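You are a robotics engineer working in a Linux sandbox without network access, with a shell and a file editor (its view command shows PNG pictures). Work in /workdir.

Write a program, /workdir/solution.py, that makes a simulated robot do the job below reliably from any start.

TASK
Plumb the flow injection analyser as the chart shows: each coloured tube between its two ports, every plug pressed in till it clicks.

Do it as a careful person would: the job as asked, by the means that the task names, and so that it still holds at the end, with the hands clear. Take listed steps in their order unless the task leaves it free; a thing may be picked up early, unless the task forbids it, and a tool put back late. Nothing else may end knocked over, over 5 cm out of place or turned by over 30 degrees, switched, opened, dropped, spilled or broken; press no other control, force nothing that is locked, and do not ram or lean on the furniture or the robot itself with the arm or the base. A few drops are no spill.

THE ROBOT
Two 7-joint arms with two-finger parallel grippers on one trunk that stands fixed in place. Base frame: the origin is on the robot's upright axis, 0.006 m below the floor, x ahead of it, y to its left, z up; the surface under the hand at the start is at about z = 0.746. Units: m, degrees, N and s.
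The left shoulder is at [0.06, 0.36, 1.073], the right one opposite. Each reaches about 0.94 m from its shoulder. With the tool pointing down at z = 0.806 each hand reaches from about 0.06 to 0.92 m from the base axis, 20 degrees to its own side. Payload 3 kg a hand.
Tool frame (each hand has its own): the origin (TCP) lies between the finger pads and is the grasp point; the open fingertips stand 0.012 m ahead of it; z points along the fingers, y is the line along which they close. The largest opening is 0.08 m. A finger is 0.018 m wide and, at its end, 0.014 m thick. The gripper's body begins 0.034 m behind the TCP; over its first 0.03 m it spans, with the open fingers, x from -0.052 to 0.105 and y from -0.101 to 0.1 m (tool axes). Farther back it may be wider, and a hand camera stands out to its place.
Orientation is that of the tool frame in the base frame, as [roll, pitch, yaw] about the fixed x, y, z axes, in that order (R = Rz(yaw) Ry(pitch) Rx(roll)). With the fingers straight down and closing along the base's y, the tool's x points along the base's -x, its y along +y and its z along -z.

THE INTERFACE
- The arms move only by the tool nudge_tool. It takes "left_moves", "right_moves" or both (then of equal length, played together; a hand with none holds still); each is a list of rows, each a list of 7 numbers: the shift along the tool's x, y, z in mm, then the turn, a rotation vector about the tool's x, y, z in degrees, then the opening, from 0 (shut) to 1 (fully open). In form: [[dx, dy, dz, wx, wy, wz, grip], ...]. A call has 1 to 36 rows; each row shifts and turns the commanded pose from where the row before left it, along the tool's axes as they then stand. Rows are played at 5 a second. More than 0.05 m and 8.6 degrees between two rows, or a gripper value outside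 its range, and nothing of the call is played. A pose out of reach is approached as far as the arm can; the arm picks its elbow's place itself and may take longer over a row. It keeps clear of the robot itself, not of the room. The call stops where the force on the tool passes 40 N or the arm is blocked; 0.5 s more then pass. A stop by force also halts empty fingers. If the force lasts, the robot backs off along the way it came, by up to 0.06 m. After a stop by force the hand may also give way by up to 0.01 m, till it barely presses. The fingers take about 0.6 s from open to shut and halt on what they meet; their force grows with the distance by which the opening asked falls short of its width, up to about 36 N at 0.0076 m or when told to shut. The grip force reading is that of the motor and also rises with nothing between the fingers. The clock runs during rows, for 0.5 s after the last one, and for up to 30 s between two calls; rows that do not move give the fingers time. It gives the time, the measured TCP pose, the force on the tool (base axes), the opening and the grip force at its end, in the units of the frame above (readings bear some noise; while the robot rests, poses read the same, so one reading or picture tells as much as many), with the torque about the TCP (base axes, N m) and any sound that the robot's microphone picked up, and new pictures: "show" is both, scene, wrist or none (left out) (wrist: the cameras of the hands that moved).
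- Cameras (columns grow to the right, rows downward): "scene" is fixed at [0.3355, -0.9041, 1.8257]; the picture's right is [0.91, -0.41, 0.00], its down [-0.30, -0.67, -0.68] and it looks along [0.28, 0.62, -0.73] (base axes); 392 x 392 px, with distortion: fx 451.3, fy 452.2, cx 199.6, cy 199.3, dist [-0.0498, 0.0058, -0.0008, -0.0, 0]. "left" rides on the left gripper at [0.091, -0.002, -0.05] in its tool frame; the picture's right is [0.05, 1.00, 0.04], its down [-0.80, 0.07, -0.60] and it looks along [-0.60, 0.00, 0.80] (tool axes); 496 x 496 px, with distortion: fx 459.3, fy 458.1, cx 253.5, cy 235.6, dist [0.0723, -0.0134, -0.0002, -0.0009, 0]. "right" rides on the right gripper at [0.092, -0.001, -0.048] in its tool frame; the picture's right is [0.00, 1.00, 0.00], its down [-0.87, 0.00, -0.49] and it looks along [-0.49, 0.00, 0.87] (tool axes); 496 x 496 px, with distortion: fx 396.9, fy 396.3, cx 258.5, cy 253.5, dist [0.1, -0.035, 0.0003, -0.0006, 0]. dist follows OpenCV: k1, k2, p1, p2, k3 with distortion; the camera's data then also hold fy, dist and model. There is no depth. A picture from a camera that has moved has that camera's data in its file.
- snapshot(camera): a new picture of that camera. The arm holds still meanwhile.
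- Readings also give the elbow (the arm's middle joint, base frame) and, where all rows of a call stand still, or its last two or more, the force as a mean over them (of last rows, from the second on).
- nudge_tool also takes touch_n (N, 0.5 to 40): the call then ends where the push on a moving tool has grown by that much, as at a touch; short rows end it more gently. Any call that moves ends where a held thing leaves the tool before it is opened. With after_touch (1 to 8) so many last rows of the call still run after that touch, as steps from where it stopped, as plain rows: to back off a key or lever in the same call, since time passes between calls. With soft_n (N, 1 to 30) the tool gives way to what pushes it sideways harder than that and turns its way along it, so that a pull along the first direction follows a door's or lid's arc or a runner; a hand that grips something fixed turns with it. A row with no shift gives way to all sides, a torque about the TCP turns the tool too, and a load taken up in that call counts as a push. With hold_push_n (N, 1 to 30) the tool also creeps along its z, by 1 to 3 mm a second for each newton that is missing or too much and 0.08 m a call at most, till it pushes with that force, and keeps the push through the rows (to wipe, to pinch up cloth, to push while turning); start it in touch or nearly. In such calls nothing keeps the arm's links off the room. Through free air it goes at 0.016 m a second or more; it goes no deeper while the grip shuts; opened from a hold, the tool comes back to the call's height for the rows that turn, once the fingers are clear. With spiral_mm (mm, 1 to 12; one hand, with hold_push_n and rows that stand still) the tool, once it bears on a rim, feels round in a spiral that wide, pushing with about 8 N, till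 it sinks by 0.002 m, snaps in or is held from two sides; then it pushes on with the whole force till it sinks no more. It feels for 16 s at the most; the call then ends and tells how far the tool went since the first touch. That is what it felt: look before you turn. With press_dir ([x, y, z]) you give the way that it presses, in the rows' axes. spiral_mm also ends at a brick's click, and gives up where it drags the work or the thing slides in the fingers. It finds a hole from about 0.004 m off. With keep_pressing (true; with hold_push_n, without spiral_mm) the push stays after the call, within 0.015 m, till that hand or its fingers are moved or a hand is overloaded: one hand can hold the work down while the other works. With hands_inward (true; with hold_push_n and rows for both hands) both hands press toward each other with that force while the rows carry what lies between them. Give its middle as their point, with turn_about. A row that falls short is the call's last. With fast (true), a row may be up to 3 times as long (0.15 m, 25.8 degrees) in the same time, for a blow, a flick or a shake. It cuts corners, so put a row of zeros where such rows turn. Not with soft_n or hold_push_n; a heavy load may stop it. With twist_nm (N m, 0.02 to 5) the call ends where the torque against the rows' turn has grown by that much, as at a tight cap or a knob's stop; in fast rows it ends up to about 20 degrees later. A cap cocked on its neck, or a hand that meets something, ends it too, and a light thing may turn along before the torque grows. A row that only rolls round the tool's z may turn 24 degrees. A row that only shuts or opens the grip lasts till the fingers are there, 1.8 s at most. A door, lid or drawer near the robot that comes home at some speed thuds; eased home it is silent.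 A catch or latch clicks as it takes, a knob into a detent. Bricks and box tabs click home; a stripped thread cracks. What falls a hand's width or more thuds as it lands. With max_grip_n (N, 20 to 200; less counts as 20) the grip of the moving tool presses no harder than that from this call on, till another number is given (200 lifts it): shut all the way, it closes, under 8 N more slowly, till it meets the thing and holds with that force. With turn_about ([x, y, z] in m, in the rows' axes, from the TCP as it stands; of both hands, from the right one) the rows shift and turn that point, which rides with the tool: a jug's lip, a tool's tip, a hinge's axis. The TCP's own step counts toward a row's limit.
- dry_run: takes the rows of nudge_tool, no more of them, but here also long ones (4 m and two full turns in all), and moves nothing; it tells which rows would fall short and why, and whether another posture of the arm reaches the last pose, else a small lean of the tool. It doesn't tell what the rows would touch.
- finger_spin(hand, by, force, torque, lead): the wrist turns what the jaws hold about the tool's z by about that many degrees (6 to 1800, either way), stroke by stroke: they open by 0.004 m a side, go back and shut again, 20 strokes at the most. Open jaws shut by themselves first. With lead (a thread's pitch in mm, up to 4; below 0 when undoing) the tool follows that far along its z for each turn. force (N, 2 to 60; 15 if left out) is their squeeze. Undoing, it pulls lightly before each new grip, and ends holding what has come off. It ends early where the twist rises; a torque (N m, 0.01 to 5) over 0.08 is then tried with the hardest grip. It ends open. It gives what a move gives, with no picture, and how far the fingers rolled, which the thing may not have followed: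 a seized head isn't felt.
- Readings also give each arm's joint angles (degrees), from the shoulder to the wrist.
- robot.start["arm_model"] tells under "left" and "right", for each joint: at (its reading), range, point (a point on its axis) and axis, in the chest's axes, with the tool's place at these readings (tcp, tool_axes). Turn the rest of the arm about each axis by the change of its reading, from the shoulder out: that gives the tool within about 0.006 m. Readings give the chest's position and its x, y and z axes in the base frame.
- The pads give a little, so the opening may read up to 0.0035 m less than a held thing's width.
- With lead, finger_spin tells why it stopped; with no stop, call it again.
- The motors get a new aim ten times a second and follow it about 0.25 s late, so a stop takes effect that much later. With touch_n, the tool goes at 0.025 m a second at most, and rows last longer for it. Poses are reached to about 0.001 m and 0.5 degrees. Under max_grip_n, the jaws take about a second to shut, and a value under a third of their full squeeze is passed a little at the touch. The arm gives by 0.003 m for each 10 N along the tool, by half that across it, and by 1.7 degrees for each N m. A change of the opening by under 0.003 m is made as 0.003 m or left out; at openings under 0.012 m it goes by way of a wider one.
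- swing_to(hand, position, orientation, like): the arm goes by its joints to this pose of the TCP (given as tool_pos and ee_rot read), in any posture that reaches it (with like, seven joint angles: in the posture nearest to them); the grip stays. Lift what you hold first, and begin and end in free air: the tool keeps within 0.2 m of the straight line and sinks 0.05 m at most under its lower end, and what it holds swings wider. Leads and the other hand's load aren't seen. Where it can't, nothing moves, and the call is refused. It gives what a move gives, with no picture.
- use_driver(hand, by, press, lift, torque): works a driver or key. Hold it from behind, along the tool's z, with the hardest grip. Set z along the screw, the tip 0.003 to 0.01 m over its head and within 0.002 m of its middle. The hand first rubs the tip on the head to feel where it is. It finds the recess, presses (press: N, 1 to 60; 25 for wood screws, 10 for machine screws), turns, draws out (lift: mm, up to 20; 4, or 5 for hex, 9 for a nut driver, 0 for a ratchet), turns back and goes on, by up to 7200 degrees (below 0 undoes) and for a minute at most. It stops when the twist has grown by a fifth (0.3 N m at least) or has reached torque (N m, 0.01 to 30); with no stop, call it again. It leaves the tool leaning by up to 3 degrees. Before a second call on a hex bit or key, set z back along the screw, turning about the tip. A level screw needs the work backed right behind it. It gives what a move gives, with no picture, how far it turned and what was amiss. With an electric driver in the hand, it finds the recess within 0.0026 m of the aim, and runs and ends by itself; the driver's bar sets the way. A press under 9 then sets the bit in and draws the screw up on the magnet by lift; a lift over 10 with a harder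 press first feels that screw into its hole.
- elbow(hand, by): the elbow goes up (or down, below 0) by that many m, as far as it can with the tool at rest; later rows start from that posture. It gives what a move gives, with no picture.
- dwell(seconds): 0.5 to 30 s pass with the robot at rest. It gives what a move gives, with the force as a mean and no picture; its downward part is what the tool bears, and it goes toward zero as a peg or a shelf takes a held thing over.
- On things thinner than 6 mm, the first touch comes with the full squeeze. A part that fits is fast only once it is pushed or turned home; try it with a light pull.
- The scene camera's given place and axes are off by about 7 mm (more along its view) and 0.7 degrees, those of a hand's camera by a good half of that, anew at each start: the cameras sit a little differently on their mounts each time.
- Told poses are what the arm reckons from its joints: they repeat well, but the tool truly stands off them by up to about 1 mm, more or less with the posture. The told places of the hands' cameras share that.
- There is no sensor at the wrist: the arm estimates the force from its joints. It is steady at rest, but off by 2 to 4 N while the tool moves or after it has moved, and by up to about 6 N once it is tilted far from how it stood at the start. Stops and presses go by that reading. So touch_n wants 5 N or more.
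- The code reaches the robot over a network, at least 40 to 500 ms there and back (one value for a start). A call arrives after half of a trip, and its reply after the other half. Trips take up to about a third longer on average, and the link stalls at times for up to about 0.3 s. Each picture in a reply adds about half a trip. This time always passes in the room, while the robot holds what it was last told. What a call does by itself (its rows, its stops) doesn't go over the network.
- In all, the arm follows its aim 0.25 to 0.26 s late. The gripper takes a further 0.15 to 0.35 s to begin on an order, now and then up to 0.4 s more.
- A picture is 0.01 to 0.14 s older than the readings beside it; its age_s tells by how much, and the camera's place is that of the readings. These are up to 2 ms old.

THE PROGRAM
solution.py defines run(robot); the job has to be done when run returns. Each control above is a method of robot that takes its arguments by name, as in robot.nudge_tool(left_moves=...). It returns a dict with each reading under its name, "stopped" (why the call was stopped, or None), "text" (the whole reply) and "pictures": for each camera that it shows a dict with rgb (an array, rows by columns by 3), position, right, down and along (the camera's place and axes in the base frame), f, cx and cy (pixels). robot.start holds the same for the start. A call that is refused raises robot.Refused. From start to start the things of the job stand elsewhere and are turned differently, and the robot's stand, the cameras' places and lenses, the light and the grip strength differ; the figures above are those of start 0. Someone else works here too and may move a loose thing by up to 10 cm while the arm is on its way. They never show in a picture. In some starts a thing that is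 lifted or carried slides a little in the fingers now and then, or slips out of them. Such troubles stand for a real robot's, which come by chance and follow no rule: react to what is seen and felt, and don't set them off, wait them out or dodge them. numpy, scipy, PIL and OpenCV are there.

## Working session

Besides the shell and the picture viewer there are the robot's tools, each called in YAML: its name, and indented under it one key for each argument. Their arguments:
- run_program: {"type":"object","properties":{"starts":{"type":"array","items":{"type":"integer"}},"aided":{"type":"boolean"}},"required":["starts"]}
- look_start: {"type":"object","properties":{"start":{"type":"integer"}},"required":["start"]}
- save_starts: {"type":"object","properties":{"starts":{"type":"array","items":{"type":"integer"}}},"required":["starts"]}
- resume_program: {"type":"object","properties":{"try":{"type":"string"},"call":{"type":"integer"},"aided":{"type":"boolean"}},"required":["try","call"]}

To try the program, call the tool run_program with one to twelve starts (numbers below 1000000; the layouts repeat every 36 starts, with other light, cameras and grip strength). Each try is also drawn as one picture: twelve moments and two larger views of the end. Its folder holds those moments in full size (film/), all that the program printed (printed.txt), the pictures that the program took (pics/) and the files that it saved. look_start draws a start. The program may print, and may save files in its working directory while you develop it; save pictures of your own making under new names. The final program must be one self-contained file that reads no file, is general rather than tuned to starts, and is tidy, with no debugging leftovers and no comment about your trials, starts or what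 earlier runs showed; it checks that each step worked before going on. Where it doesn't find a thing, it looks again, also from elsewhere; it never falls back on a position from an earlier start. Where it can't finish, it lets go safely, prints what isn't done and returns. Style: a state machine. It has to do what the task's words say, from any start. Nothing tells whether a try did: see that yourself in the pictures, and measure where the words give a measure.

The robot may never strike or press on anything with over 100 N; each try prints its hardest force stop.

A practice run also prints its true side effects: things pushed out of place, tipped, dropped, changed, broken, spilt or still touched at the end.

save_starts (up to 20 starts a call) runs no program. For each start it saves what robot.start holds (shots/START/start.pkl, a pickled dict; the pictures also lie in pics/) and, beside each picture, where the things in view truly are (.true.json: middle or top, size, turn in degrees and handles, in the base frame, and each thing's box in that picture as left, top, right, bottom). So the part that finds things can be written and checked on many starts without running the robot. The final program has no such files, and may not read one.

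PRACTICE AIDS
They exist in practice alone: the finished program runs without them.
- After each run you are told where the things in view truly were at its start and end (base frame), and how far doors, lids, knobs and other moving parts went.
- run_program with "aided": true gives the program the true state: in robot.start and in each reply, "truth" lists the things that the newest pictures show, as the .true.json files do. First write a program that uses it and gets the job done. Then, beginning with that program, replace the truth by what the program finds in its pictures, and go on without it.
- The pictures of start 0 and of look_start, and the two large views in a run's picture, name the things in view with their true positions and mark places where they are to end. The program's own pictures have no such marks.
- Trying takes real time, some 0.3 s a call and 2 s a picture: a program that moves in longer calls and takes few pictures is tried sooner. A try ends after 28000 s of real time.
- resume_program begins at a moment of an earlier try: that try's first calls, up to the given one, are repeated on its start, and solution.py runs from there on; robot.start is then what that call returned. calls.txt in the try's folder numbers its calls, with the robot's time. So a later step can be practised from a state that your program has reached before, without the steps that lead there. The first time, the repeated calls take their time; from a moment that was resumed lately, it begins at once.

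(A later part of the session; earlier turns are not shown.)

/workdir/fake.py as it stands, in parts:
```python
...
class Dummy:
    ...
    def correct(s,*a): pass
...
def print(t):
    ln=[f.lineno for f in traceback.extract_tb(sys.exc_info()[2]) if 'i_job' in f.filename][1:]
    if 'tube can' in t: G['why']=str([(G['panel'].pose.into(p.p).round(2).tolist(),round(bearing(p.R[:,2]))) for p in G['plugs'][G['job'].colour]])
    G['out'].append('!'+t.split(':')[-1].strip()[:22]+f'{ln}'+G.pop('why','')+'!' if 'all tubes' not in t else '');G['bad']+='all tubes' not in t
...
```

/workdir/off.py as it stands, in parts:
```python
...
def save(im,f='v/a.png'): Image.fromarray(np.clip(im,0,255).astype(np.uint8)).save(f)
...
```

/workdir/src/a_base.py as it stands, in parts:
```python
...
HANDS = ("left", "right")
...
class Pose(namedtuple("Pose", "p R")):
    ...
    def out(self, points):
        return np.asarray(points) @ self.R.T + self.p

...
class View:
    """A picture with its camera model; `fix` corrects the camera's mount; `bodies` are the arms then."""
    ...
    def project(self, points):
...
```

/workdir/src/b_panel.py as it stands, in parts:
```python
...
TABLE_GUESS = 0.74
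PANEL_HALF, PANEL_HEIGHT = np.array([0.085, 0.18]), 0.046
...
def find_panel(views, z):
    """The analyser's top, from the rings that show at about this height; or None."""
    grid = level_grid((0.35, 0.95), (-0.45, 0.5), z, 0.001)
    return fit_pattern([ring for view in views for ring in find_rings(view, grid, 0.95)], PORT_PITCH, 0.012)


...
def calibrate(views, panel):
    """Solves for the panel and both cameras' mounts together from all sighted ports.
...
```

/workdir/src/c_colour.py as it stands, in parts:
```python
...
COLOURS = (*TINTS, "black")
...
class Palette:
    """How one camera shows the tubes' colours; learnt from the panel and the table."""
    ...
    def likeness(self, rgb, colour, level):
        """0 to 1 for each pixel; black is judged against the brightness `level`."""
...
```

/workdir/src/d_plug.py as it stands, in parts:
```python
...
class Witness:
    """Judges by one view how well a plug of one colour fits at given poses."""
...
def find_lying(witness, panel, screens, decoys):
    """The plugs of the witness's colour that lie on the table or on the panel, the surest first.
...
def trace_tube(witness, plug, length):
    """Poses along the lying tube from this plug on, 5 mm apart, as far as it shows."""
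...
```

View /workdir/v/a.png

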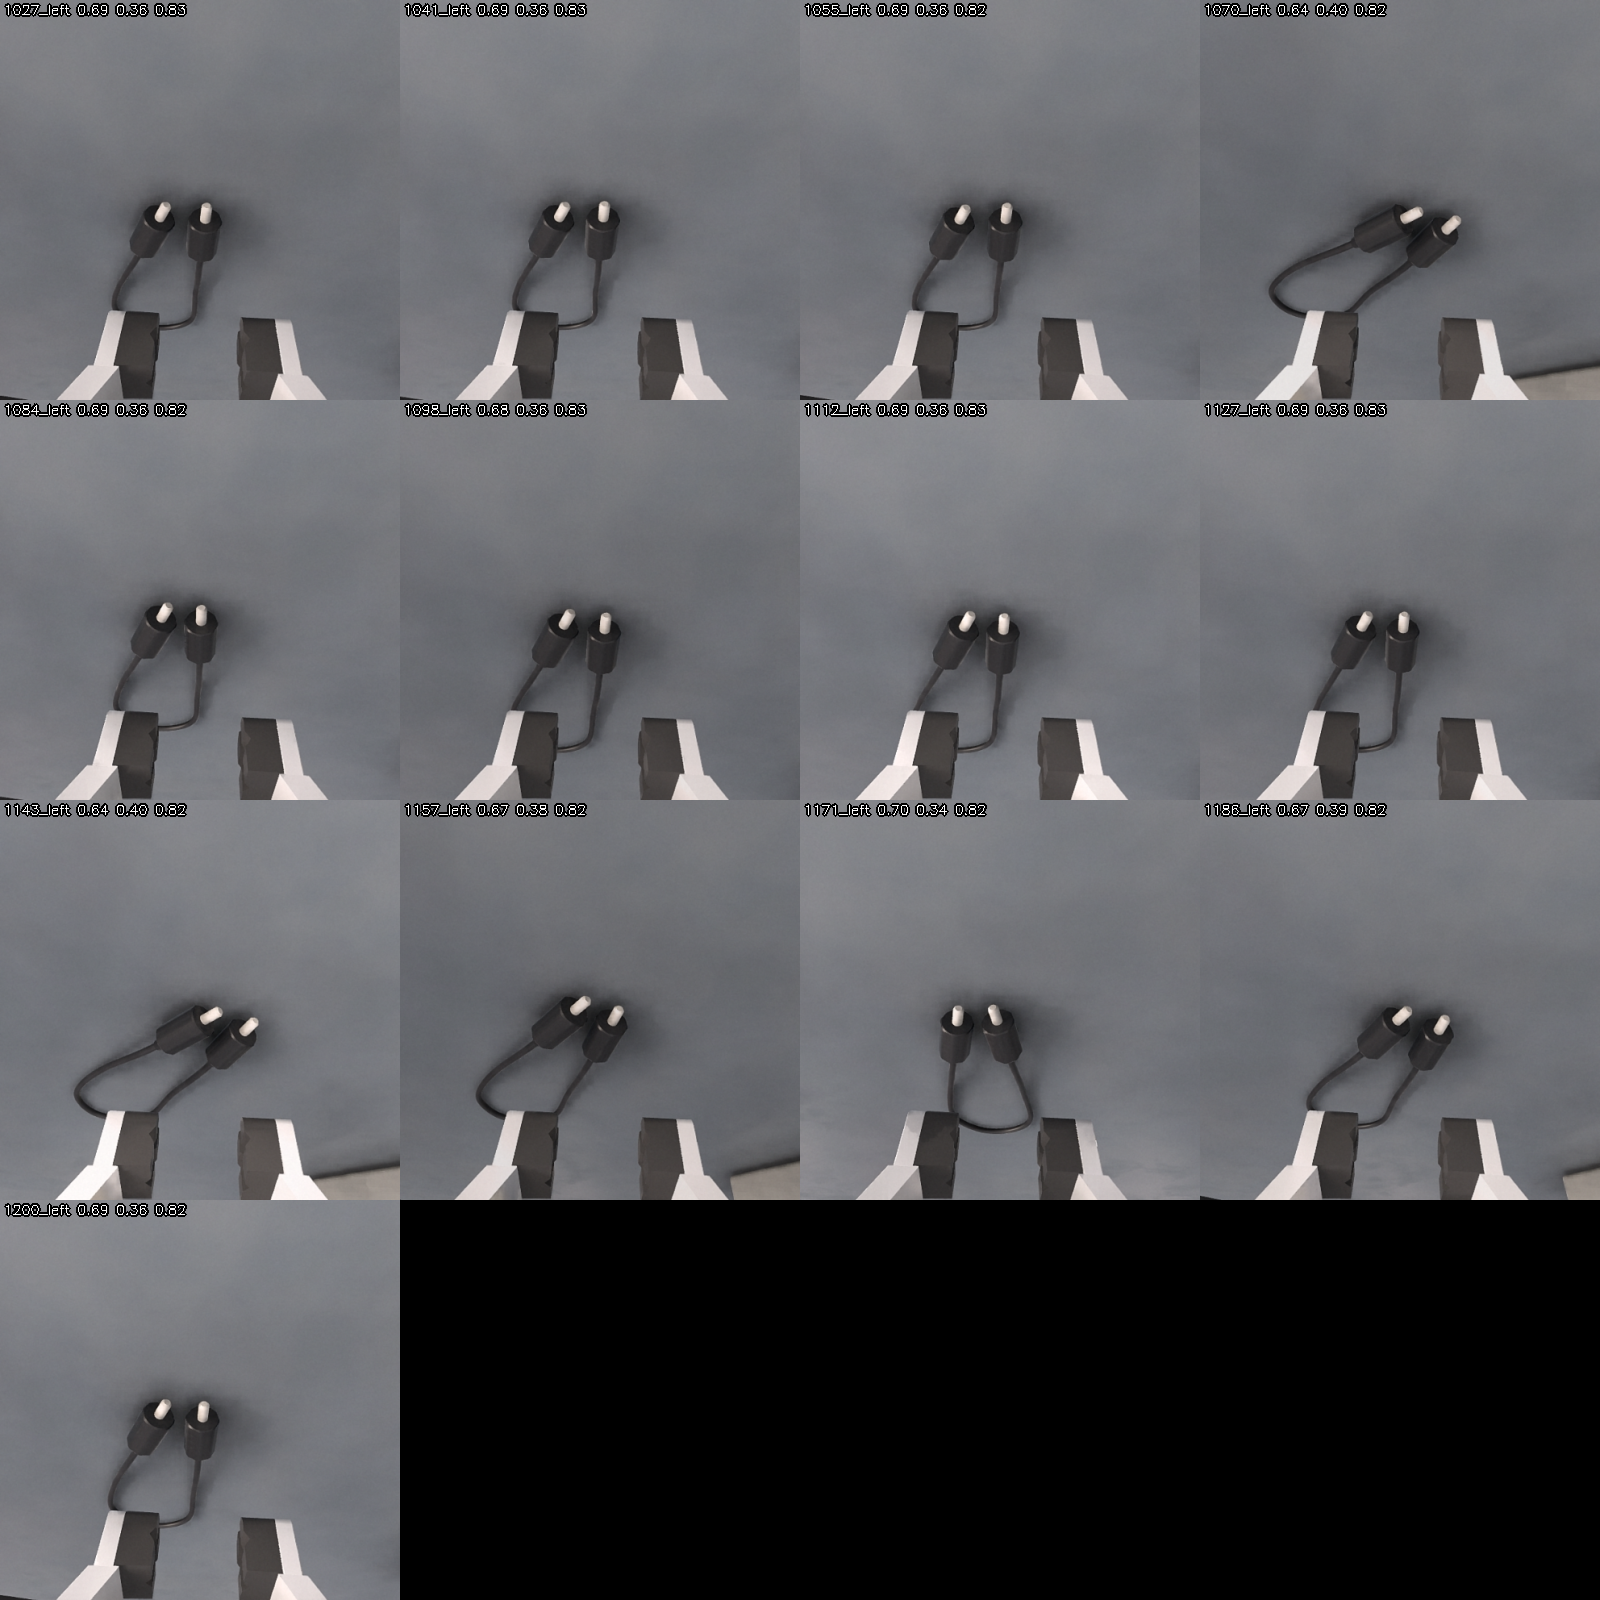

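```bash
cd /workdir && cat src/g_rig.py; sed -n 1,60p src/h_plan.py
```

```text
# ---------------------------------------------------------------- the robot


class Setback(Exception):
    """A step did not go as planned; the state machine takes stock and goes on."""


FAST, STEADY, SLOW, CREEP = 0.04, 0.018, 0.008, 0.001  # metres a row
SHUT, AJAR, WIDE = 0.0, 0.021, 0.03  # openings round a plug
TURN_A_ROW, ROWS_A_CALL = 8.0, 36
DRIFT = np.radians(12)  # how far a joint may stray from the planned posture

# Where the hands are, and how their arms stand there.
Stance = namedtuple("Stance", "poses joints")


class Rig:
    """The robot's readings and moves. Every move is first checked against the room and the other arm."""

    def __init__(self, robot):
        self.robot = robot
        self.reply = start = robot.start
        chest = Pose(np.array(start["chest position"]), np.array(start["chest axes"]).T)
        self.fixes = {hand: np.zeros(6) for hand in HANDS}
        self.chains = {}
        for hand in HANDS:
            camera = self.pose(hand).inverse().then(View(start["pictures"][hand], hand, self.fixes[hand]).eye)
            self.chains[hand] = Chain(start["arm_model"][hand], chest, SIDE[hand], camera)
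        self.asked = {hand: min(self.width(hand), FULL_OPENING) for hand in HANDS}
        self.floor, self.room = TABLE_GUESS, {}
        self.clicks = self.pops = 0
        self.chance, self.whim = np.random.default_rng(0), 0.0

    # ------------------------------------------------------------ readings

    def call(self, control, **arguments):
        try:
            self.reply = getattr(self.robot, control)(**arguments)
        except self.robot.Refused as refusal:
            raise Setback(f"refused: {refusal}") from refusal
        sounds = [line for line in self.reply["text"].splitlines() if line.startswith("heard")]
        self.clicks += any("snap" in line or "click" in line for line in sounds)
        self.pops += any("pop" in line for line in sounds)
        return self.reply["stopped"]

    def pose(self, hand):
        axes = Rotation.from_euler("xyz", self.reply[f"{hand}_ee_rot"], degrees=True).as_matrix()
        return Pose(np.array(self.reply[f"{hand}_tool_pos"], float), axes)

    def joints(self, hand):
        return np.radians(self.reply[f"{hand}_joint angles"])

    def stance(self):
        return Stance(*({hand: reading(hand) for hand in HANDS} for reading in (self.pose, self.joints)))

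    def width(self, hand):
        return float(self.reply[f"{hand}_width"])

    def force(self, hand):
        return np.array(self.reply[f"{hand}_ft_force"], float)

    def look(self, hand):
        bodies = [arm_body(self.chains[each], self.joints(each), self.pose(each), self.width(each)) for each in HANDS]
        return View(self.robot.snapshot(camera=hand)["pictures"][hand], hand, self.fixes[hand], bodies)

    def aimed(self, hand, target, yaw, lean, distance):
        """The tool's pose from which its camera looks at the target, leaning this far from plumb."""
        camera = self.chains[hand].camera
        R = fingers_down(yaw, lean - angle_between(camera.R[:, 2], UP))
        return Pose(np.asarray(target) - R @ (camera.p + distance * camera.R[:, 2]), R)

    # ------------------------------------------------------------ foresight

    def body(self, hand, pose, joints):
        return arm_body(self.chains[hand], joints, pose, max(self.width(hand), self.asked[hand]))

    def gaps(self, bodies, moving):
        """The gaps between the arms, and from the moving ones to the table and each thing in the room."""
        gaps = [bodies["left"].gap(bodies["right"])] if len(bodies) == 2 else []
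        for hand in moving:
            gaps.append(bodies[hand].low[2] - self.floor + 0.004)
            gaps += [bodies[hand].gap(thing) for thing in self.room.values()]
        return np.array(gaps)

    def strain(self, poses, opening=AJAR, fingers=True):
        """How awkward it is to hold one hand or both at these poses; infinite if it can't be done."""
        cost, bodies = 0.0, {}
        for hand, pose in poses.items():
            chain = self.chains[hand]
            joints = chain.reach(pose)
            if joints is None or chain.ease(joints) < 5:
                return np.inf
            cost += (max(0.0, 24 - chain.ease(joints)) / 10) ** 3
            bodies[hand] = arm_body(chain, joints, pose, opening, fingers)
        gaps = self.gaps(bodies, poses)
        if gaps.min() < 0.003:
            return np.inf
        gaps[0] -= 0.008 * (len(poses) == 2)
        return cost + float(np.sum((np.maximum(0.011 - gaps, 0) / 0.008) ** 2))

    def cheapest(self, options, strain):
        """The (cost, option) with the least sum of its own cost and its strain; (inf, None) if none works.

        After a setback some whim is added to the costs, so that a step is not tried twice in the same way.
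        """
        best = (np.inf, None)
        options = [(cost + self.whim * self.chance.random(), option) for cost, option in options]
        for cost, option in sorted(options, key=lambda pair: pair[0]):
            if cost >= best[0] - 0.2:
                break
            best = min(best, (cost + strain(option), option), key=lambda pair: pair[0])
        return best

    def paths(self, poses, goals, pace):
        """Each moving hand's pose at every row on the straight way to its goal."""
        rows = 1.0
        for hand, goal in goals.items():
            way = self.chains[hand].way(poses[hand], goal, np.linspace(0, 1, 17))
            turning = 16 * max(norm(a.step_to(b)[3:]) for a, b in zip(way, way[1:]))
            rows = max(rows, norm(goal.p - poses[hand].p) / pace, turning / TURN_A_ROW)
        # Speeding up over four rows, one period of a hanging tube, leaves it without swing.
        speed = np.convolve(np.ones(int(np.ceil(rows))), np.ones(4 if pace > SLOW else 1))
        parts = np.cumsum([0, *speed]) / speed.sum()
        return {hand: self.chains[hand].way(poses[hand], goal, parts) for hand, goal in goals.items()}

    def foresee(self, stance, goals, pace, allowed=None):
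        """The stance after a straight move; None unless it keeps its margin, or as much of it as its ends do."""
        paths = self.paths(stance.poses, goals, pace)
        stances = [stance]
        for row in list(zip(*paths.values()))[1:]:
            poses, joints = map(dict, stances[-1])
            for hand, pose in zip(paths, row):
                chain = self.chains[hand]
                solved = chain.solve(pose, joints[hand])
                if solved is None or np.abs(solved - joints[hand]).max() > 0.5:
                    return None
                if chain.ease(solved) < min(0.0, chain.ease(stance.joints[hand]) - 3.0):
                    return None
                poses[hand], joints[hand] = pose, solved
            if allowed and not allowed(poses):
                return None
            stances.append(Stance(poses, joints))

        def gaps(at):
            return self.gaps({hand: self.body(hand, at.poses[hand], at.joints[hand]) for hand in HANDS}, goals)

        first, last = gaps(stance), gaps(stances[-1])
        least = np.minimum(np.clip(last, 0.0, pace / 2), first) - 0.0015
        return stances[-1] if all(last >= least) and all(all(gaps(at) >= least) for at in stances[1:-1]) else None

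    def settled(self, stance):
        """The same poses, with those elbows upright again that have strayed and have room to come back."""
        bodies = {hand: self.body(hand, stance.poses[hand], stance.joints[hand]) for hand in HANDS}
        joints = dict(stance.joints)
        for hand, pose in stance.poses.items():
            upright = self.chains[hand].reach(pose)
            if upright is not None and np.abs(upright - joints[hand]).max() > DRIFT:
                tidied = {**bodies, hand: self.body(hand, pose, upright)}
                if all(self.gaps(tidied, [hand]) > np.minimum(self.gaps(bodies, [hand]) - 0.002, 0.005)):
                    bodies, joints[hand] = tidied, upright
        return Stance(stance.poses, joints)

    def varied(self, via, ends, size):
        """A random stop near this one: shifted by about `size`, and turned part way to an end or upright."""
        stop, common = {}, self.chance.normal(size=3)
        for hand, pose in via.items():
            chain = self.chains[hand]
            shift = size * (0.6 * common + self.chance.random() * (self.chance.normal(size=3) + SIDE[hand] * EY))
            others = [*(end[hand] for end in ends), Pose(pose.p, fingers_down(chain.yaw(pose)))]
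            pose, = chain.way(pose, others[self.chance.integers(3)], min(1.0, 12 * size * self.chance.random()))
            stop[hand] = pose.shifted(shift).at_height(via[hand].p[2] + 0.6 * abs(shift[2]))
        return stop

    def find_way(self, vias, goals, allowed):
        """Stops near these vias through which the hands get to their goals."""
        for least in (0.0, 0.02, 0.04, 0.06, 0.09, 0.12):
            stance, stops = self.stance(), []
            for via in vias:
                for size in least + np.linspace(0, 0.1, 20):
                    stop = self.varied(via, (stance.poses, goals), size)
                    there = self.foresee(stance, stop, FAST, allowed)
                    there = there and self.settled(there)
                    if there and via is not vias[-1]:
                        stance, stops = there, [*stops, stop]
                        break
                    if there and self.foresee(there, goals, FAST, allowed):
                        return [*stops, stop, goals]
        raise Setback("no clear way")

    # ------------------------------------------------------------ moves

    def play(self, steps, **options):
        """Sends each hand's steps as rows; gives why they were stopped, if they were."""
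        moves = {f"{hand}_moves": [[*map(float, step), self.asked[hand] / FULL_OPENING] for step in rows]
                 for hand, rows in steps.items()}
        for first in range(0, max(map(len, moves.values())), ROWS_A_CALL):
            part = {name: rows[first:first + ROWS_A_CALL] for name, rows in moves.items()}
            stopped = self.call("nudge_tool", **part, **options)
            if stopped:
                return stopped
        return None

    def jaws(self, hand, opening):
        self.asked[hand] = opening
        self.play({hand: [np.zeros(6)]})

    def shift(self, hand, by, pace, **options):
        """A short, straight and unchecked move, for work in contact."""
        count = max(1, round(norm(by) / pace))
        pose = self.pose(hand)
        return self.play({hand: [pose.step_to(pose.shifted(by / count))] * count}, **options)

    def follow(self, goals, pace, **options):
        paths = self.paths(self.stance().poses, goals, pace)
        stopped = self.play({hand: [a.step_to(b) for a, b in zip(path, path[1:])] for hand, path in paths.items()},
                            **options)
        if stopped:
            raise Setback(stopped)
        if any(norm(self.pose(hand).p - goal.p) > 0.015 for hand, goal in goals.items()):
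            raise Setback("an arm fell short")

    def settle(self):
        """Brings strayed elbows back, in swings so short that the tools stay in place."""
        for hand, upright in self.settled(self.stance()).joints.items():
            pose, joints = self.pose(hand), self.joints(hand)
            angles = Rotation.from_matrix(pose.R).as_euler("xyz", degrees=True).tolist()
            swings = int(np.ceil(np.abs(upright - joints).max() / (2 * DRIFT)))
            with contextlib.suppress(Setback):
                for like in np.degrees(np.linspace(joints, upright, swings + 1)[1:]):
                    self.call("swing_to", hand=hand, position=pose.p.tolist(), orientation=angles, like=like.tolist())

    def go(self, *choices, pace=STEADY, **options):
        """Moves straight to the first of these goals, each for one hand or both, to which the way is clear."""
        for goals in choices:
            if self.foresee(self.stance(), goals, pace):
                return self.follow(goals, pace, **options)
        raise Setback("no straight way")

    def move(self, hand, pose, pace=SLOW, **options):
        self.go({hand: pose}, pace=pace, **options)

    def travel(self, goals, height=0.0, vias=None, allowed=None):
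        """Takes the hands to their goals by any clear way: near these vias, or else at least this high."""
        if vias is None:
            vias = [{hand: poses[hand].at_height(max(poses[hand].p[2], height)) for hand in goals}
                    for poses in (self.stance().poses, goals)]
        for stop in self.find_way(vias, goals, allowed):
            if any(np.abs(self.pose(hand).step_to(pose)).max() > 3 for hand, pose in stop.items()):
                self.follow(stop, FAST)
            self.settle()


# ---------------------------------------------------------------- the room

BACK_OF_TABLE, BOTTLE_HEIGHT = 0.85, 0.21


def analyser_parts(panel):
    parts = {
        "housing": [(-0.085, -0.18, -0.046), (0.085, 0.18, -0.004)],
        "bar": [(0.085, -0.18, -0.046), (0.145, 0.18, 0.009)],
        "modules": [(0.095, -0.17, 0.0), (0.14, 0.165, 0.036)],
        "pump": [(0.096, 0.12, 0.0), (0.137, 0.161, 0.044)],
    }
    return {name: Body.block(panel.pose, *panel.scale * np.array(box)) for name, box in parts.items()}


def find_standing(view, table, known):
    """A wall in front of the unknown things, such as bottles, that this view shows at the back of the table."""
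    grid = level_grid((BACK_OF_TABLE, 1.12), (-0.8, 0.8), table, 0.004)
    broad = np.log(cv2.medianBlur(view.sample(grid).astype(np.uint8), 13) + np.float32(12))
    edges = ndimage.morphological_gradient(broad, (4, 4, 1)).max(-1) > 0.22
    unseen = ~view.shows(grid)
    for body in (*view.bodies, *known):
        unseen |= body.hides(view.eye.p, grid.reshape(-1, 3)).reshape(unseen.shape)
    edges &= ~ndimage.maximum_filter(unseen, 9)
    patches = ndimage.label(edges)[0]
    edges &= np.bincount(patches.ravel())[patches] > 45
    strips = zip(np.array_split(grid, 80, axis=1), np.array_split(edges, 80, axis=1))
    boxes = [(strip[there].min(0) - [0.012, 0.012, 0], strip[there].max(0) + [0.08, 0.012, BOTTLE_HEIGHT])
             for strip, there in strips if there.any()]
    return Body(Pose(np.zeros(3), np.eye(3)), boxes, edges=boxes)


# ---------------------------------------------------------------- grips and plans

# A grip is the tool's pose in the plug's frame. Its slant tips the tool toward its camera.
Hold = namedtuple("Hold", "kind grip hang")
Seat = namedtuple("Seat", "port yaw slant")
Plan = namedtuple("Plan", "cost fitter helper seats")

SPREAD_APART = 12.0  # the helper's slant over the fitter's, which keeps the two hands apart
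RUN_UP = 0.13  # how far behind an offered plug the fitter begins
TUBE_LENGTH = 0.215  # how far a plug hangs under the hand that holds the other
TETHER = 0.15  # how far apart a tube's plugs may be carried


def rear_grip(slant):
    """From behind, in line with the plug."""
    back = 0.0045 + 0.006 * abs(np.sin(np.radians(slant)))
    return Pose(-back * UP, turn(EY, -slant)).backed(0.0055)


def cross_grip(along, slant, depth=0.006):
    """Across the plug, this far toward its tip, with the camera on the tip's side."""
    return Pose(along * UP, turn(EY, -90 - slant)).backed(depth)


def front_grip(slant, scale):
    return cross_grip(BODY_HALF * scale + 0.002 + 0.003 * np.sin(np.radians(slant)), slant, 0.005)
```

```bash
cd /workdir && grep -l "'tube'" runs/*/log.txt; grep -H "'tube'" runs/*/log.txt | cut -c1-170 | head -20; grep -H "jaws closed" runs/*/log.txt | cut -c1-120 | head -20; grep -n "TUBE_R\|BODY_RADIUS *=\|BODY_RADIUS, \|FINGERTIP *=\|FINGERTIP," src/*.py | head; sed -n '/^def trace_tube/,/^def /p' src/d_plug.py; sed -n '/^def find_hanging/,/^def /p' src/d_plug.py; sed -n 60,80p src/h_plan.py
```

```text
runs/010_start15/log.txt
runs/011_start0/log.txt
runs/011_start15/log.txt
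runs/011_start20/log.txt
runs/011_start22/log.txt
runs/011_start3/log.txt
runs/011_start7/log.txt
runs/014_start0/log.txt
runs/014_start1/log.txt
runs/014_start16/log.txt
runs/014_start2/log.txt
runs/014_start22/log.txt
runs/014_start7/log.txt
runs/015_start16/log.txt
runs/015_start6/log.txt
runs/020_start1/log.txt
runs/020_start15/log.txt
runs/020_start17/log.txt
runs/020_start19/log.txt
runs/020_start2/log.txt
runs/020_start20/log.txt
runs/020_start22/log.txt
runs/020_start23/log.txt
runs/023_start42/log.txt
runs/023_start52/log.txt
runs/010_start15/log.txt:== blue catch after call 26 t=66.0 holds {'right': ('tube', [10.0, 0.0, -0.0], 0)} plan (3.0, 'right', [((0, 0), 90, 0), ((1, 0), 93, 0)])
runs/010_start15/log.txt:== blue change_hands after call 35 t=83.8 holds {'right': ('tube', [10.0, 0.0, -0.0], 0), 'left': ('front', [4.9, 0.0, 13.8], 12)} plan (3.0, 'ri
runs/011_start0/log.txt:== red catch after call 191 t=329.9 holds {'left': ('tube', [9.7, 0.0, -2.6], -15)} plan (1.5, 'left', [((2, 1), -90, 0), ((0, 2), -90, 0)])
runs/011_start0/log.txt:== red change_hands after call 200 t=343.8 holds {'left': ('tube', [9.7, 0.0, -2.6], -15), 'right': ('front', [4.9, 0.0, 14.4], 12)} plan (1.5, 'l
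runs/011_start0/log.txt:== purple catch after call 462 t=814.2 holds {'left': ('tube', [10.0, 0.0, -0.0], 0)} plan (3.1, 'right', [((3, 1), 90, 0), ((4, 0), 106, 0)])
runs/011_start0/log.txt:== purple change_hands after call 471 t=828.6 holds {'left': ('tube', [10.0, 0.0, -0.0], 0), 'right': ('front', [4.9, 0.0, 14.4], 12)} plan (3.1, 
runs/011_start15/log.txt:== blue catch after call 29 t=70.3 holds {'right': ('tube', [10.0, 0.0, -0.0], 0)} plan (3.0, 'right', [((0, 0), 90, 0), ((1, 0), 93, 0)])
runs/011_start15/log.txt:== blue change_hands after call 38 t=88.1 holds {'right': ('tube', [10.0, 0.0, -0.0], 0), 'left': ('front', [4.9, 0.0, 13.8], 12)} plan (3.0, 'ri
runs/011_start15/log.txt:== green catch after call 275 t=574.0 holds {'left': ('tube', [10.0, 0.0, -0.0], 0)} plan (1.5, 'left', [((1, 2), -90, 0), ((2, 0), 148, 0)])
runs/011_start15/log.txt:== green change_hands after call 284 t=592.2 holds {'left': ('tube', [10.0, 0.0, -0.0], 0), 'right': ('front', [4.9, 0.0, 13.8], 12)} plan (1.5, 
runs/011_start15/log.txt:== purple catch after call 619 t=1314.8 holds {'left': ('tube', [10.0, 0.0, -0.0], 0)} plan (3.0, 'left', [((3, 1), -90, 0), ((4, 0), 143, -8)])
runs/011_start15/log.txt:== purple take_stock after call 619 t=1314.8 holds {'left': ('tube', [10.0, 0.0, -0.0], 0)} plan (3.0, 'left', [((3, 1), -90, 0), ((4, 0), 143, -
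runs/011_start15/log.txt:== purple catch after call 621 t=1319.0 holds {'left': ('tube', [10.0, 0.0, -0.0], 0)} plan (3.0, 'left', [((3, 1), -90, 0), ((4, 0), 143, -8)])
runs/011_start15/log.txt:== purple take_stock after call 621 t=1319.0 holds {'left': ('tube', [10.0, 0.0, -0.0], 0)} plan (3.0, 'left', [((3, 1), -90, 0), ((4, 0), 143, -
runs/011_start15/log.txt:== purple put_down after call 623 t=1322.8 holds {'left': ('tube', [10.0, 0.0, -0.0], 0)} plan (3.0, 'left', [((3, 1), -90, 0), ((4, 0), 143, -8)
runs/011_start15/log.txt:== purple catch after call 636 t=1361.4 holds {'left': ('tube', [9.7, 0.0, -2.6], -15)} plan (3.0, 'left', [((3, 1), -90, 0), ((4, 0), 143, -8)])
runs/011_start15/log.txt:== purple change_hands after call 645 t=1379.3 holds {'left': ('tube', [9.7, 0.0, -2.6], -15), 'right': ('front', [4.9, 0.0, 13.8], 12)} plan (3.
runs/011_start20/log.txt:== blue catch after call 29 t=58.2 holds {'right': ('tube', [10.0, 0.0, -0.0], 0)} plan (3.6, 'right', [((0, 0), 90, 0), ((1, 0), 91, 0)])
runs/011_start20/log.txt:== blue take_stock after call 43 t=72.0 holds {'right': ('tube', [10.0, 0.0, -0.0], 0)} plan (3.6, 'right', [((0, 0), 90, 0), ((1, 0), 91, 0)])
runs/011_start20/log.txt:== blue catch after call 46 t=78.8 holds {'right': ('tube', [10.0, 0.0, -0.0], 0)} plan (3.6, 'right', [((0, 0), 90, 0), ((1, 0), 91, 0)])
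runs/011_start0/log.txt:!! orange, pick: the jaws closed to 0.0 mm
runs/011_start0/log.txt:!! orange, pick: the jaws closed to 0.0 mm
runs/011_start0/log.txt:!! orange, pick: the jaws closed to 0.0 mm
runs/011_start0/log.txt:!! orange, pick: the jaws closed to 0.0 mm
runs/011_start0/log.txt:!! orange, pick: the jaws closed to 0.0 mm
runs/011_start0/log.txt:!! orange, pick: the jaws closed to 0.0 mm
runs/011_start15/log.txt:!! green, pick: the jaws closed to 0.0 mm
runs/011_start20/log.txt:!! orange, pick: the jaws closed to 0.0 mm
runs/011_start7/log.txt:!! orange, unplug: the jaws closed to 0.0 mm
runs/011_start7/log.txt:!! orange, unplug: the jaws closed to 0.0 mm
runs/011_start7/log.txt:!! orange, unplug: the jaws closed to 0.0 mm
runs/011_start7/log.txt:!! orange, unplug: the jaws closed to 0.0 mm
runs/011_start7/log.txt:!! orange, unplug: the jaws closed to 0.0 mm
runs/011_start7/log.txt:!! orange, unplug: the jaws closed to 0.0 mm
runs/014_start2/log.txt:!! purple, pick: the jaws closed to 0.0 mm
runs/014_start7/log.txt:!! blue, pick: the jaws closed to 0.0 mm
runs/014_start7/log.txt:!! blue, pick: the jaws closed to 0.0 mm
runs/014_start7/log.txt:!! blue, pick: the jaws closed to 0.0 mm
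runs/015_start16/log.txt:!! black, unplug: the jaws closed to 0.0 mm
runs/015_start9/log.txt:!! green, pick: the jaws closed to 0.0 mm
src/d_plug.py:4:BODY_RADIUS, BODY_HALF = 0.00675, 0.011
src/d_plug.py:17:    marks = [(t, BODY_RADIUS, a, 0) for t in np.linspace(-0.85, 0.85, 8) * BODY_HALF for a in (0, 180)]
src/f_body.py:57:FULL_OPENING, FINGERTIP = 0.08, 0.012
def trace_tube(witness, plug, length):
    """Poses along the lying tube from this plug on, 5 mm apart, as far as it shows."""
    place, way = plug.backed(BODY_HALF + 0.006).p, bearing(-plug.R[:, 2])
    lowest = plug.p[2] - BODY_RADIUS + 0.0018
    ahead = np.array([0.003, 0.006, 0.009, 0.012])[:, None]
    poses = []
    while 0.005 * len(poses) < length:
        ways = way + np.arange(-36, 37, 3)
        lines = place + ahead * np.array([heading(way) for way in ways])[:, None]
        seen = witness.view.sample(lines, witness.image)[..., 0].mean(1)
        seen -= seen.min()
        if seen.max() < 0.1 or not witness.view.shows(lines).all():
            break
        way = np.average(ways, weights=seen ** 4)
        place = place + 0.005 * heading(way) - UP * min(0.0007, place[2] - lowest)
        poses.append(Pose(place, frame(-heading(way), UP)))
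    return poses


def find_hanging(witnesses, holder):
    """The plug, lying any way, that these views show in the air under the holder's fingers; or None."""
    rng = np.random.default_rng(0)
    layers = [level_grid((-0.12, 0.12), (-0.12, 0.12), z, 0.004) for z in np.arange(-0.27, -0.03, 0.004)]
    grid = holder + np.array(layers)
    flat = grid.reshape(len(grid), -1, 3)
    likely = np.min([witness.view.sample(flat, witness.blobs(norm(holder - 0.16 * UP - witness.view.eye.p)))
                     * witness.view.shows(flat) for witness in witnesses], axis=0).reshape(grid.shape[:3])
    likely *= norm(grid - holder) > 0.06
    guesses = []
    for spot in sorted(map(tuple, peaks(likely, 0.1, 5)), key=lambda spot: -likely[spot])[:20]:
        places, axes = grid[spot] + 0.003 * rng.normal(size=(2500, 3)), unit(rng.normal(size=(2500, 3)) - 0.5 * UP)
        scores = sum(witness.judge(places, axes, 0.0025).mean(1) for witness in witnesses)
        guesses.append((scores.max(), places[scores.argmax()], axes[scores.argmax()]))
    fits = [fit_plug(witnesses, Pose(place, frame(way * axis, EX)), NEARBY)
            for _, place, axis in sorted(guesses, key=lambda guess: -guess[0])[:4] for way in (1, -1)]
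    fits = [fit for fit in fits if fit.score > SURE and norm(fit.plug.p - holder) > 0.05]
    return max(fits, key=lambda fit: fit.score - 3 * fit.plug.backed(-0.02).p[2], default=None)


def find_crossing(witnesses, port, plug):

def slant_of(grip):
    """The slant of a grip across the plug."""
    return float(np.degrees(np.arctan2(-grip.R[2, 2], grip.R[2, 0])))


def outlet(hold):
    """The side, in the tool's axes, on which the tube leaves the fingers."""
    return EX if hold.grip.R[2, 0] < -0.5 else -EX


def levelled(plug):
    return Pose(plug.p, frame(plug.R[:, 2] * [1, 1, 0], UP))


class Planner:
    """Chooses the hands' poses for the steps in which they work together."""

    def __init__(self, rig, panel):
        self.rig, self.panel = rig, panel
        ahead = np.clip(panel.pose.p[0] - 0.18, 0.45, 0.53)
```

```bash
cd /workdir && for s in 27 30 32 33 34 35; do echo s$s $(grep dwell runs/024_start$s/calls.txt | cut -d' ' -f1 | tr '\n' ' '); done; python - <<'E'
import re,glob,collections
# widths read while asked shut
c=collections.Counter()
for f in glob.glob('runs/0[12]*_start*/log.txt'):
    for m in re.finditer(r' w ([\d.e-]+) g ([\d.e-]+)',open(f).read()):
        w=float(m[1])
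        if w<0.009: c[round(w*1000,1)]+=1
print(sorted(c.items()))
E
```

```text
s27 405 426 447
s30 38 48 165 255 422 525 539
s32 316 347 368 391 409 416 454 847 965 979 993 1007 1021 1035 1049 1063 1079 1093 1107 1121 1135 1149 1163 1177 1191 1205 1219 1233 1247 1261 1275
s33 541 696
s34 285
s35 77 754 759 780
[(0.0, 32), (0.3, 2), (0.4, 2), (0.7, 2), (0.8, 20), (0.9, 26), (1.0, 13), (1.1, 46), (1.2, 2), (1.3, 71), (1.4, 110), (1.5, 45), (1.6, 24), (1.8, 104), (1.9, 29), (2.0, 75), (2.6, 18)]
```

```bash
cd /workdir && python - <<'E'
import re,glob,collections
for f in sorted(glob.glob('runs/0[12]*_start*/log.txt')):
    t=open(f).read(); out=[]
    for blk in t.split('\n== ')[1:]:
        if ' pick after' not in blk.split('\n')[0]: continue
        ms=re.findall(r'\n     ([lr]) \[([^\]]*)\] yaw (\S+) tilt (\S+) F(\[[^\]]*\]) w ([\d.e-]+) g ([\d.e-]+)',blk)
        ws=[m for m in ms if float(m[5])<0.008]
        if ws: out.append(f"{blk.split()[0][:3]} {ws[0][0]} t{ws[0][3]} Fz{ws[0][4].split(',')[2][:-1]} w{[round(float(m[5])*1000,1) for m in (ws[0],ws[-1])]} g{ws[0][6]}")
    if out: print(f[5:-8],' | '.join(out))
E
```

```text
010_start15 blu r t0.1 Fz 3.4 w[1.8, 1.6] g29.2
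011_start0 red l t15.0 Fz 0.4 w[1.8, 1.8] g35.7 | ora l t30.9 Fz 4.5 w[0.0, 0.0] g27.8 | ora l t33.7 Fz -0.2 w[0.0, 0.0] g27.6 | ora l t34.2 Fz 4.5 w[0.0, 0.0] g25.7 | ora l t34.7 Fz -0.2 w[0.0, 0.0] g24.5 | pur l t0.2 Fz 0.4 w[1.1, 1.1] g35.5 | ora r t35.2 Fz 0.3 w[0.0, 0.0] g27.5 | ora r t30.0 Fz -0.2 w[0.0, 0.0] g28.2
011_start15 blu r t0.1 Fz 4.5 w[1.6, 1.6] g29.1 | gre l t0.1 Fz 4.0 w[1.8, 1.6] g29.0 | pur l t0.4 Fz 1.4 w[1.4, 1.4] g28.5 | pur l t14.9 Fz 1.4 w[1.8, 1.8] g28.9 | gre l t34.9 Fz 0.1 w[0.0, 0.0] g22.8
011_start20 blu r t0.0 Fz 4.1 w[1.5, 1.5] g33.8 | red l t0.1 Fz 3.4 w[1.5, 1.3] g34.1 | ora r t0.1 Fz 1.1 w[1.5, 1.5] g33.6 | ora r t0.6 Fz 2.3 w[0.0, 0.0] g26.5 | ora r t0.3 Fz 0.7 w[1.3, 1.3] g33.8 | pur r t0.3 Fz 0.2 w[1.3, 1.3] g34.0
011_start22 blu r t0.2 Fz 0.1 w[0.9, 0.9] g42.8 | yel r t0.5 Fz -0.1 w[1.3, 1.3] g43.1 | red l t14.7 Fz 0.2 w[0.9, 0.8] g42.8
011_start3 ora r t14.8 Fz -0.7 w[1.6, 1.6] g31.8 | ora r t14.9 Fz 0.5 w[1.3, 1.3] g32.1 | ora r t14.7 Fz 0.3 w[1.3, 1.3] g32.2
011_start7 pur l t0.1 Fz 4.1 w[1.4, 1.0] g36.4
014_start0 red l t0.1 Fz 0.3 w[1.3, 1.3] g36.2 | pur l t0.3 Fz 4.9 w[1.3, 1.3] g36.2
014_start1 blu r t10.3 Fz 0.6 w[1.8, 1.8] g30.8 | red l t0.3 Fz 0.8 w[1.8, 1.8] g30.9 | ora r t0.1 Fz -0.1 w[1.4, 1.4] g31.1
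014_start16 blu r t0.2 Fz 0.2 w[1.4, 1.4] g31.0 | yel r t0.1 Fz 0.0 w[1.4, 1.4] g31.8 | red l t0.1 Fz -2.3 w[1.6, 1.5] g31.4
014_start2 yel r t0.1 Fz 0.1 w[2.0, 2.0] g26.2 | pur r t14.9 Fz 0.9 w[0.0, 0.0] g20.1 | pur r t15.2 Fz -1.1 w[2.0, 2.0] g26.0
014_start22 blu r t0.3 Fz -0.2 w[1.1, 1.1] g43.0 | yel r t0.2 Fz -1.7 w[1.1, 1.1] g43.4 | red l t0.3 Fz 0.1 w[1.1, 1.1] g43.1 | ora r t0.1 Fz -1.0 w[1.5, 1.5] g42.6 | pur l t0.2 Fz 0.9 w[0.9, 0.8] g43.2
014_start7 blu l t14.9 Fz -1.1 w[0.0, 0.0] g27.8 | blu l t35.4 Fz 1.2 w[0.0, 0.0] g28.2 | blu l t15.1 Fz -1.3 w[0.0, 0.0] g26.9 | blu l t15.3 Fz -1.4 w[1.8, 1.8] g35.8 | red l t0.4 Fz -0.7 w[1.4, 1.4] g36.1 | pur l t0.2 Fz 3.9 w[1.8, 1.8] g36.3
015_start16 red l t0.2 Fz -1.2 w[1.6, 1.5] g31.1
015_start6 yel r t0.3 Fz 0.5 w[1.4, 1.4] g32.3
015_start9 gre l t9.9 Fz 2.5 w[0.0, 0.0] g18.5
020_start1 blu r t20.3 Fz -0.6 w[0.7, 0.3] g30.7 | blu r t10.1 Fz 6.0 w[0.0, 0.0] g24.4 | ora r t0.2 Fz -0.2 w[1.4, 1.4] g30.9
020_start15 blu r t15.2 Fz 3.1 w[1.8, 1.8] g29.4
020_start17 red l t0.0 Fz 6.6 w[1.5, 1.5] g32.2
020_start18 blu r t9.8 Fz 0.4 w[0.0, 0.0] g32.1
020_start19 red l t20.2 Fz 4.5 w[1.3, 1.0] g28.9
020_start2 yel r t0.0 Fz 1.3 w[2.0, 2.0] g26.1
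020_start20 red l t0.0 Fz 3.7 w[1.5, 1.5] g34.4
020_start22 red l t0.1 Fz 0.2 w[1.1, 0.9] g43.1
020_start23 red l t0.2 Fz -0.1 w[1.4, 1.4] g34.2
023_start42 yel r t9.9 Fz 0.8 w[1.9, 1.9] g31.0
023_start52 red l t0.2 Fz 0.3 w[1.8, 1.8] g28.4
```

```bash
cd /workdir && sed -n '/^class View/,/^def /p' src/a_base.py | head -60; sed -n '/^class Palette/,/^def /p' src/c_colour.py; sed -n '/^class Witness/,/def outline/p' src/d_plug.py;  sed -n '/^def find_lying/,/^def /p' src/d_plug.py; ls runs/024_start32/pics | sort -n | head -32 | grep png | tr '\n' ' '
```

```text
class View:
    """A picture with its camera model; `fix` corrects the camera's mount; `bodies` are the arms then."""

    def __init__(self, picture, hand, fix, bodies=()):
        self.rgb = np.ascontiguousarray(picture["rgb"])
        self.hand, self.bodies = hand, bodies
        self.focal = np.array([picture["f"], picture.get("fy", picture["f"])], float)
        self.middle = np.array([picture["cx"], picture["cy"]], float)
        self.dist = np.array(picture.get("dist", np.zeros(5)), float)
        axes = np.column_stack([picture["right"], picture["down"], picture["along"]])
        self.told = Pose(np.array(picture["position"], float), Rotation.from_matrix(axes).as_matrix())
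        self.correct(fix)

    def correct(self, fix):
        self.eye = Pose(self.told.out(fix[:3]), self.told.R @ Rotation.from_rotvec(fix[3:]).as_matrix())

    def project(self, points):
        local = self.eye.into(points)
        depth = np.maximum(local[..., 2], 1e-4)
        x, y = local[..., 0] / depth, local[..., 1] / depth
        k1, k2, p1, p2 = self.dist[:4]
        r2 = np.minimum(x * x + y * y, 1.5)
        gain = 1.0 + k1 * r2 + k2 * r2 * r2
        xc, yc = np.clip(x, -1.0, 1.0), np.clip(y, -1.0, 1.0)
        u = x * gain + 2 * p1 * xc * yc + p2 * (r2 + 2 * xc * xc)
        v = y * gain + p1 * (r2 + 2 * yc * yc) + 2 * p2 * xc * yc
        return np.stack([u, v], -1) * self.focal + self.middle

    def shows(self, points, margin=2.0):
        uv = self.project(points)
        size = np.array(self.rgb.shape[1::-1])
        return np.all((uv > margin) & (uv < size - 1 - margin), -1)

    def rays(self, pixels):
        flat = ((np.asarray(pixels, float) - self.middle) / self.focal).reshape(-1, 1, 2)
        flat = cv2.undistortPoints(flat, np.eye(3), self.dist).reshape(-1, 2)
        return unit(np.column_stack([flat, np.ones(len(flat))]) @ self.eye.R.T)

    def onto(self, pixels, z):
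        """Where these pixels' rays meet the level plane at height z."""
        rays = self.rays(pixels)
        return self.eye.p + rays * ((z - self.eye.p[2]) / np.minimum(rays[:, 2:], -1e-3))

    def sample(self, points, image=None):
        """The image's values at a 2-D array of points in space."""
        uv = np.clip(self.project(points), -10, 2000).astype(np.float32)
        image = self.rgb.astype(np.float32) if image is None else image
        return cv2.remap(image, uv[..., 0], uv[..., 1], cv2.INTER_LINEAR, borderMode=cv2.BORDER_REPLICATE)


def level_grid(x_range, y_range, z, step):
class Palette:
    """How one camera shows the tubes' colours; learnt from the panel and the table."""

    def __init__(self, views, panel):
        top = panel.pose.out(level_grid((-0.07, 0.07), (-0.15, 0.15), 0.0, 0.003))
        table = level_grid((0.3, 0.85), (-0.55, 0.55), panel.table, 0.01)
        white, ground = (np.concatenate([view.sample(grid)[view.shows(grid)] for view in views])
                         for grid in (top, table))
        self.white = np.percentile(white, 60, axis=0)
        self.ground = chroma(np.median(ground[ground.mean(1) < 0.75 * self.white.mean()], 0) / self.white)

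    def likeness(self, rgb, colour, level):
        """0 to 1 for each pixel; black is judged against the brightness `level`."""
        rgb = np.asarray(rgb, np.float32)
        away = chroma(rgb / self.white) - self.ground
        if colour == "black":
            dark = np.clip((0.95 - rgb.mean(-1) / level) / 0.35, 0, 1)
            return (dark * np.clip((0.16 - np.abs(away)) / 0.05, 0, 1)).astype(np.float32)
        hue, stray, saturation = TINTS[colour]
        pure = cv2.cvtColor(np.float32([[[hue, saturation, 0.7]]]), cv2.COLOR_HSV2RGB)[0, 0]
        share = away / (chroma(pure) - self.ground)
        same_hue = 1 / (1 + (np.degrees(np.angle(share)) / stray) ** 6)
        return (np.clip((np.abs(share) - 0.15) / 0.5, 0, 1) * same_hue).astype(np.float32)


CHART_PITCH = np.array([0.066, 0.08])
CHART_HALF = np.array([0.16, 0.217, 0.004])
CHART_SLOPE, CHART_MIDDLE = 60.0, 0.137


def chart_pose(middle, yaw):
class Witness:
    """Judges by one view how well a plug of one colour fits at given poses."""

    def __init__(self, view, palette, colour, scale):
        self.view, self.scale, self.black = view, scale, colour == "black"
        self.rgb = rgb = cv2.GaussianBlur(view.rgb.astype(np.float32), (0, 0), 0.7)
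        like = palette.likeness(rgb, colour, np.median(rgb))
        self.image = np.dstack([like, np.log(rgb + 12.0)])

    def blobs(self, distance):
        """A picture that is bright where there is a patch of the colour as thick as a plug this far away."""
        size = BODY_RADIUS * self.view.focal[0] / distance
        like = self.image[..., 0]
        return cv2.GaussianBlur(like, (0, 0), 0.7 * size) - cv2.GaussianBlur(like, (0, 0), 2.2 * size)

    def outline(self, middles, axes, marks=MARKS):
def find_lying(witness, panel, screens, decoys):
    """The plugs of the witness's colour that lie on the table or on the panel, the surest first.

    Places behind the screens and near the decoys are passed over.
    """
    view, scale = witness.view, witness.scale
    spots = peaks(witness.blobs(view.eye.p[2] - panel.table), 0.18, 11)
    if not len(spots):
        return []
    low, high = (view.onto(spots[:, ::-1], z + BODY_RADIUS * scale) for z in (panel.table, panel.z))
    places = np.where(panel.covers(high)[:, None], high, low)
    usable = np.all((places[:, :2] > WORK_AREA[0]) & (places[:, :2] < WORK_AREA[1]), axis=1)
    usable &= cdist(places, np.reshape(decoys, (-1, 3))).min(1, initial=1.0) > 0.05
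    for body in (*view.bodies, *screens):
        usable &= ~body.hides(view.eye.p, places)
    shifts = level_grid((-0.008, 0.009), (-0.008, 0.009), 0.0, 0.002).reshape(-1, 3)
    shifts, axes = map(np.array, zip(*itertools.product(shifts, map(heading, range(0, 360, 12)))))
    guesses = []
    for place in places[usable]:
        scores = witness.judge(place + shifts, axes, 0.002).mean(1)
        guesses.append((scores.max(), place + shifts[scores.argmax()], axes[scores.argmax()]))
    found = []
    for _, place, axis in sorted(guesses, key=lambda guess: -guess[0])[:5]:
        fit = max((fit_plug([witness], Pose(place, frame(way * axis, UP)), LYING) for way in (1, -1)),
                  key=lambda fit: fit.score + 0.005 * len(trace_tube(witness, fit.plug, 0.05)))
        tube = len(trace_tube(witness, fit.plug, 0.1))
        if fit.score > SURE and tube > 1 and all(norm(fit.plug.p - known.plug.p) > 0.01 for known in found):
            found.append(fit._replace(score=fit.score + 0.015 * tube))
    found.sort(key=lambda fit: -fit.score)
    return [fit for fit in found if norm(fit.plug.p - found[0].plug.p) < 0.23 and fit.score > found[0].score - 0.3][:2]


def find_hanging(witnesses, holder):
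000_left.png 000_right.png 000_scene.png 002_left.png 003_right.png 006_left.png 008_left.png 013_left.png 016_left.png 019_right.png 021_right.png 026_right.png 029_right.png 034_left.png 035_right.png 039_left.png 
```

```bash
cd /workdir && cat > pv.py <<'E'
from off import *
import json
def pics(r): return sorted(glob.glob(r+'/pics/*.png'),key=lambda f:int(os.path.basename(f).split('_')[0]))
def pview(f,fx=None):
    h=f.split('_')[-1][:-4]; j=json.load(open(f[:-3]+'json')); j['rgb']=cv2.imread(f)[...,::-1]
    v=View(j,h,np.zeros(6) if fx is None else fx[h]); v.n=int(os.path.basename(f).split('_')[0]); return v
def surveyed(r):
    views=[pview(f) for f in pics(r)[3:11]]
    panel=find_panel(views[:2],TABLE_GUESS+PANEL_HEIGHT)
    for _ in range(2): panel,fx,miss=calibrate(views,panel)
    for v in views: v.correct(fx[v.hand])
    return panel,fx,{h:Palette([v for v in views if v.hand==h],panel) for h in HANDS}
E
cat > t32.py <<'E'
from pv import *
r='runs/024_start32'; panel,fx,pal=surveyed(r); print(panel.table,panel.scale)
ims=[]
for n in (1024,1038,1109,1140):
    v=pview(f'{r}/pics/{n}_left.png',fx); w=Witness(v,pal['left'],'black',panel.scale)
    fits=find_lying(w,panel,[],[]); im=v.rgb.copy()
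    cl=np.max([pal['left'].likeness(w.rgb,c,0.65*np.median(w.rgb)) for c in COLOURS],0)
    for f in fits:
        t=trace_tube(w,f.plug,.1); print(n,f.score,f.plug.p,len(t))
        for p in t: cv2.circle(im,tuple(v.project(p.p).round().astype(int).tolist()),1,(0,255,0),-1)
    ims.append(np.vstack([im[100:360,60:400],np.dstack([cl*255]*3)[100:360,60:400],np.dstack([w.image[...,0]*255]*3)[100:360,60:400]]))
save(np.hstack(ims))
E
python t32.py
```

```text
Traceback (most recent call last):
  File "/workdir/t32.py", line 2, in <module>
    r='runs/024_start32'; panel,fx,pal=surveyed(r); print(panel.table,panel.scale)
                                       ~~~~~~~~^^^
  File "/workdir/pv.py", line 10, in surveyed
    for _ in range(2): panel,fx,miss=calibrate(views,panel)
                                     ~~~~~~~~~^^^^^^^^^^^^^
  File "/workdir/src/b_panel.py", line 133, in calibrate
    seen = {port: sight_port(view, panel.port(port), panel.scale, 0.018, 0.75) for port in PORTS}
                                   ^^^^^^^^^^
AttributeError: 'NoneType' object has no attribute 'port'
```

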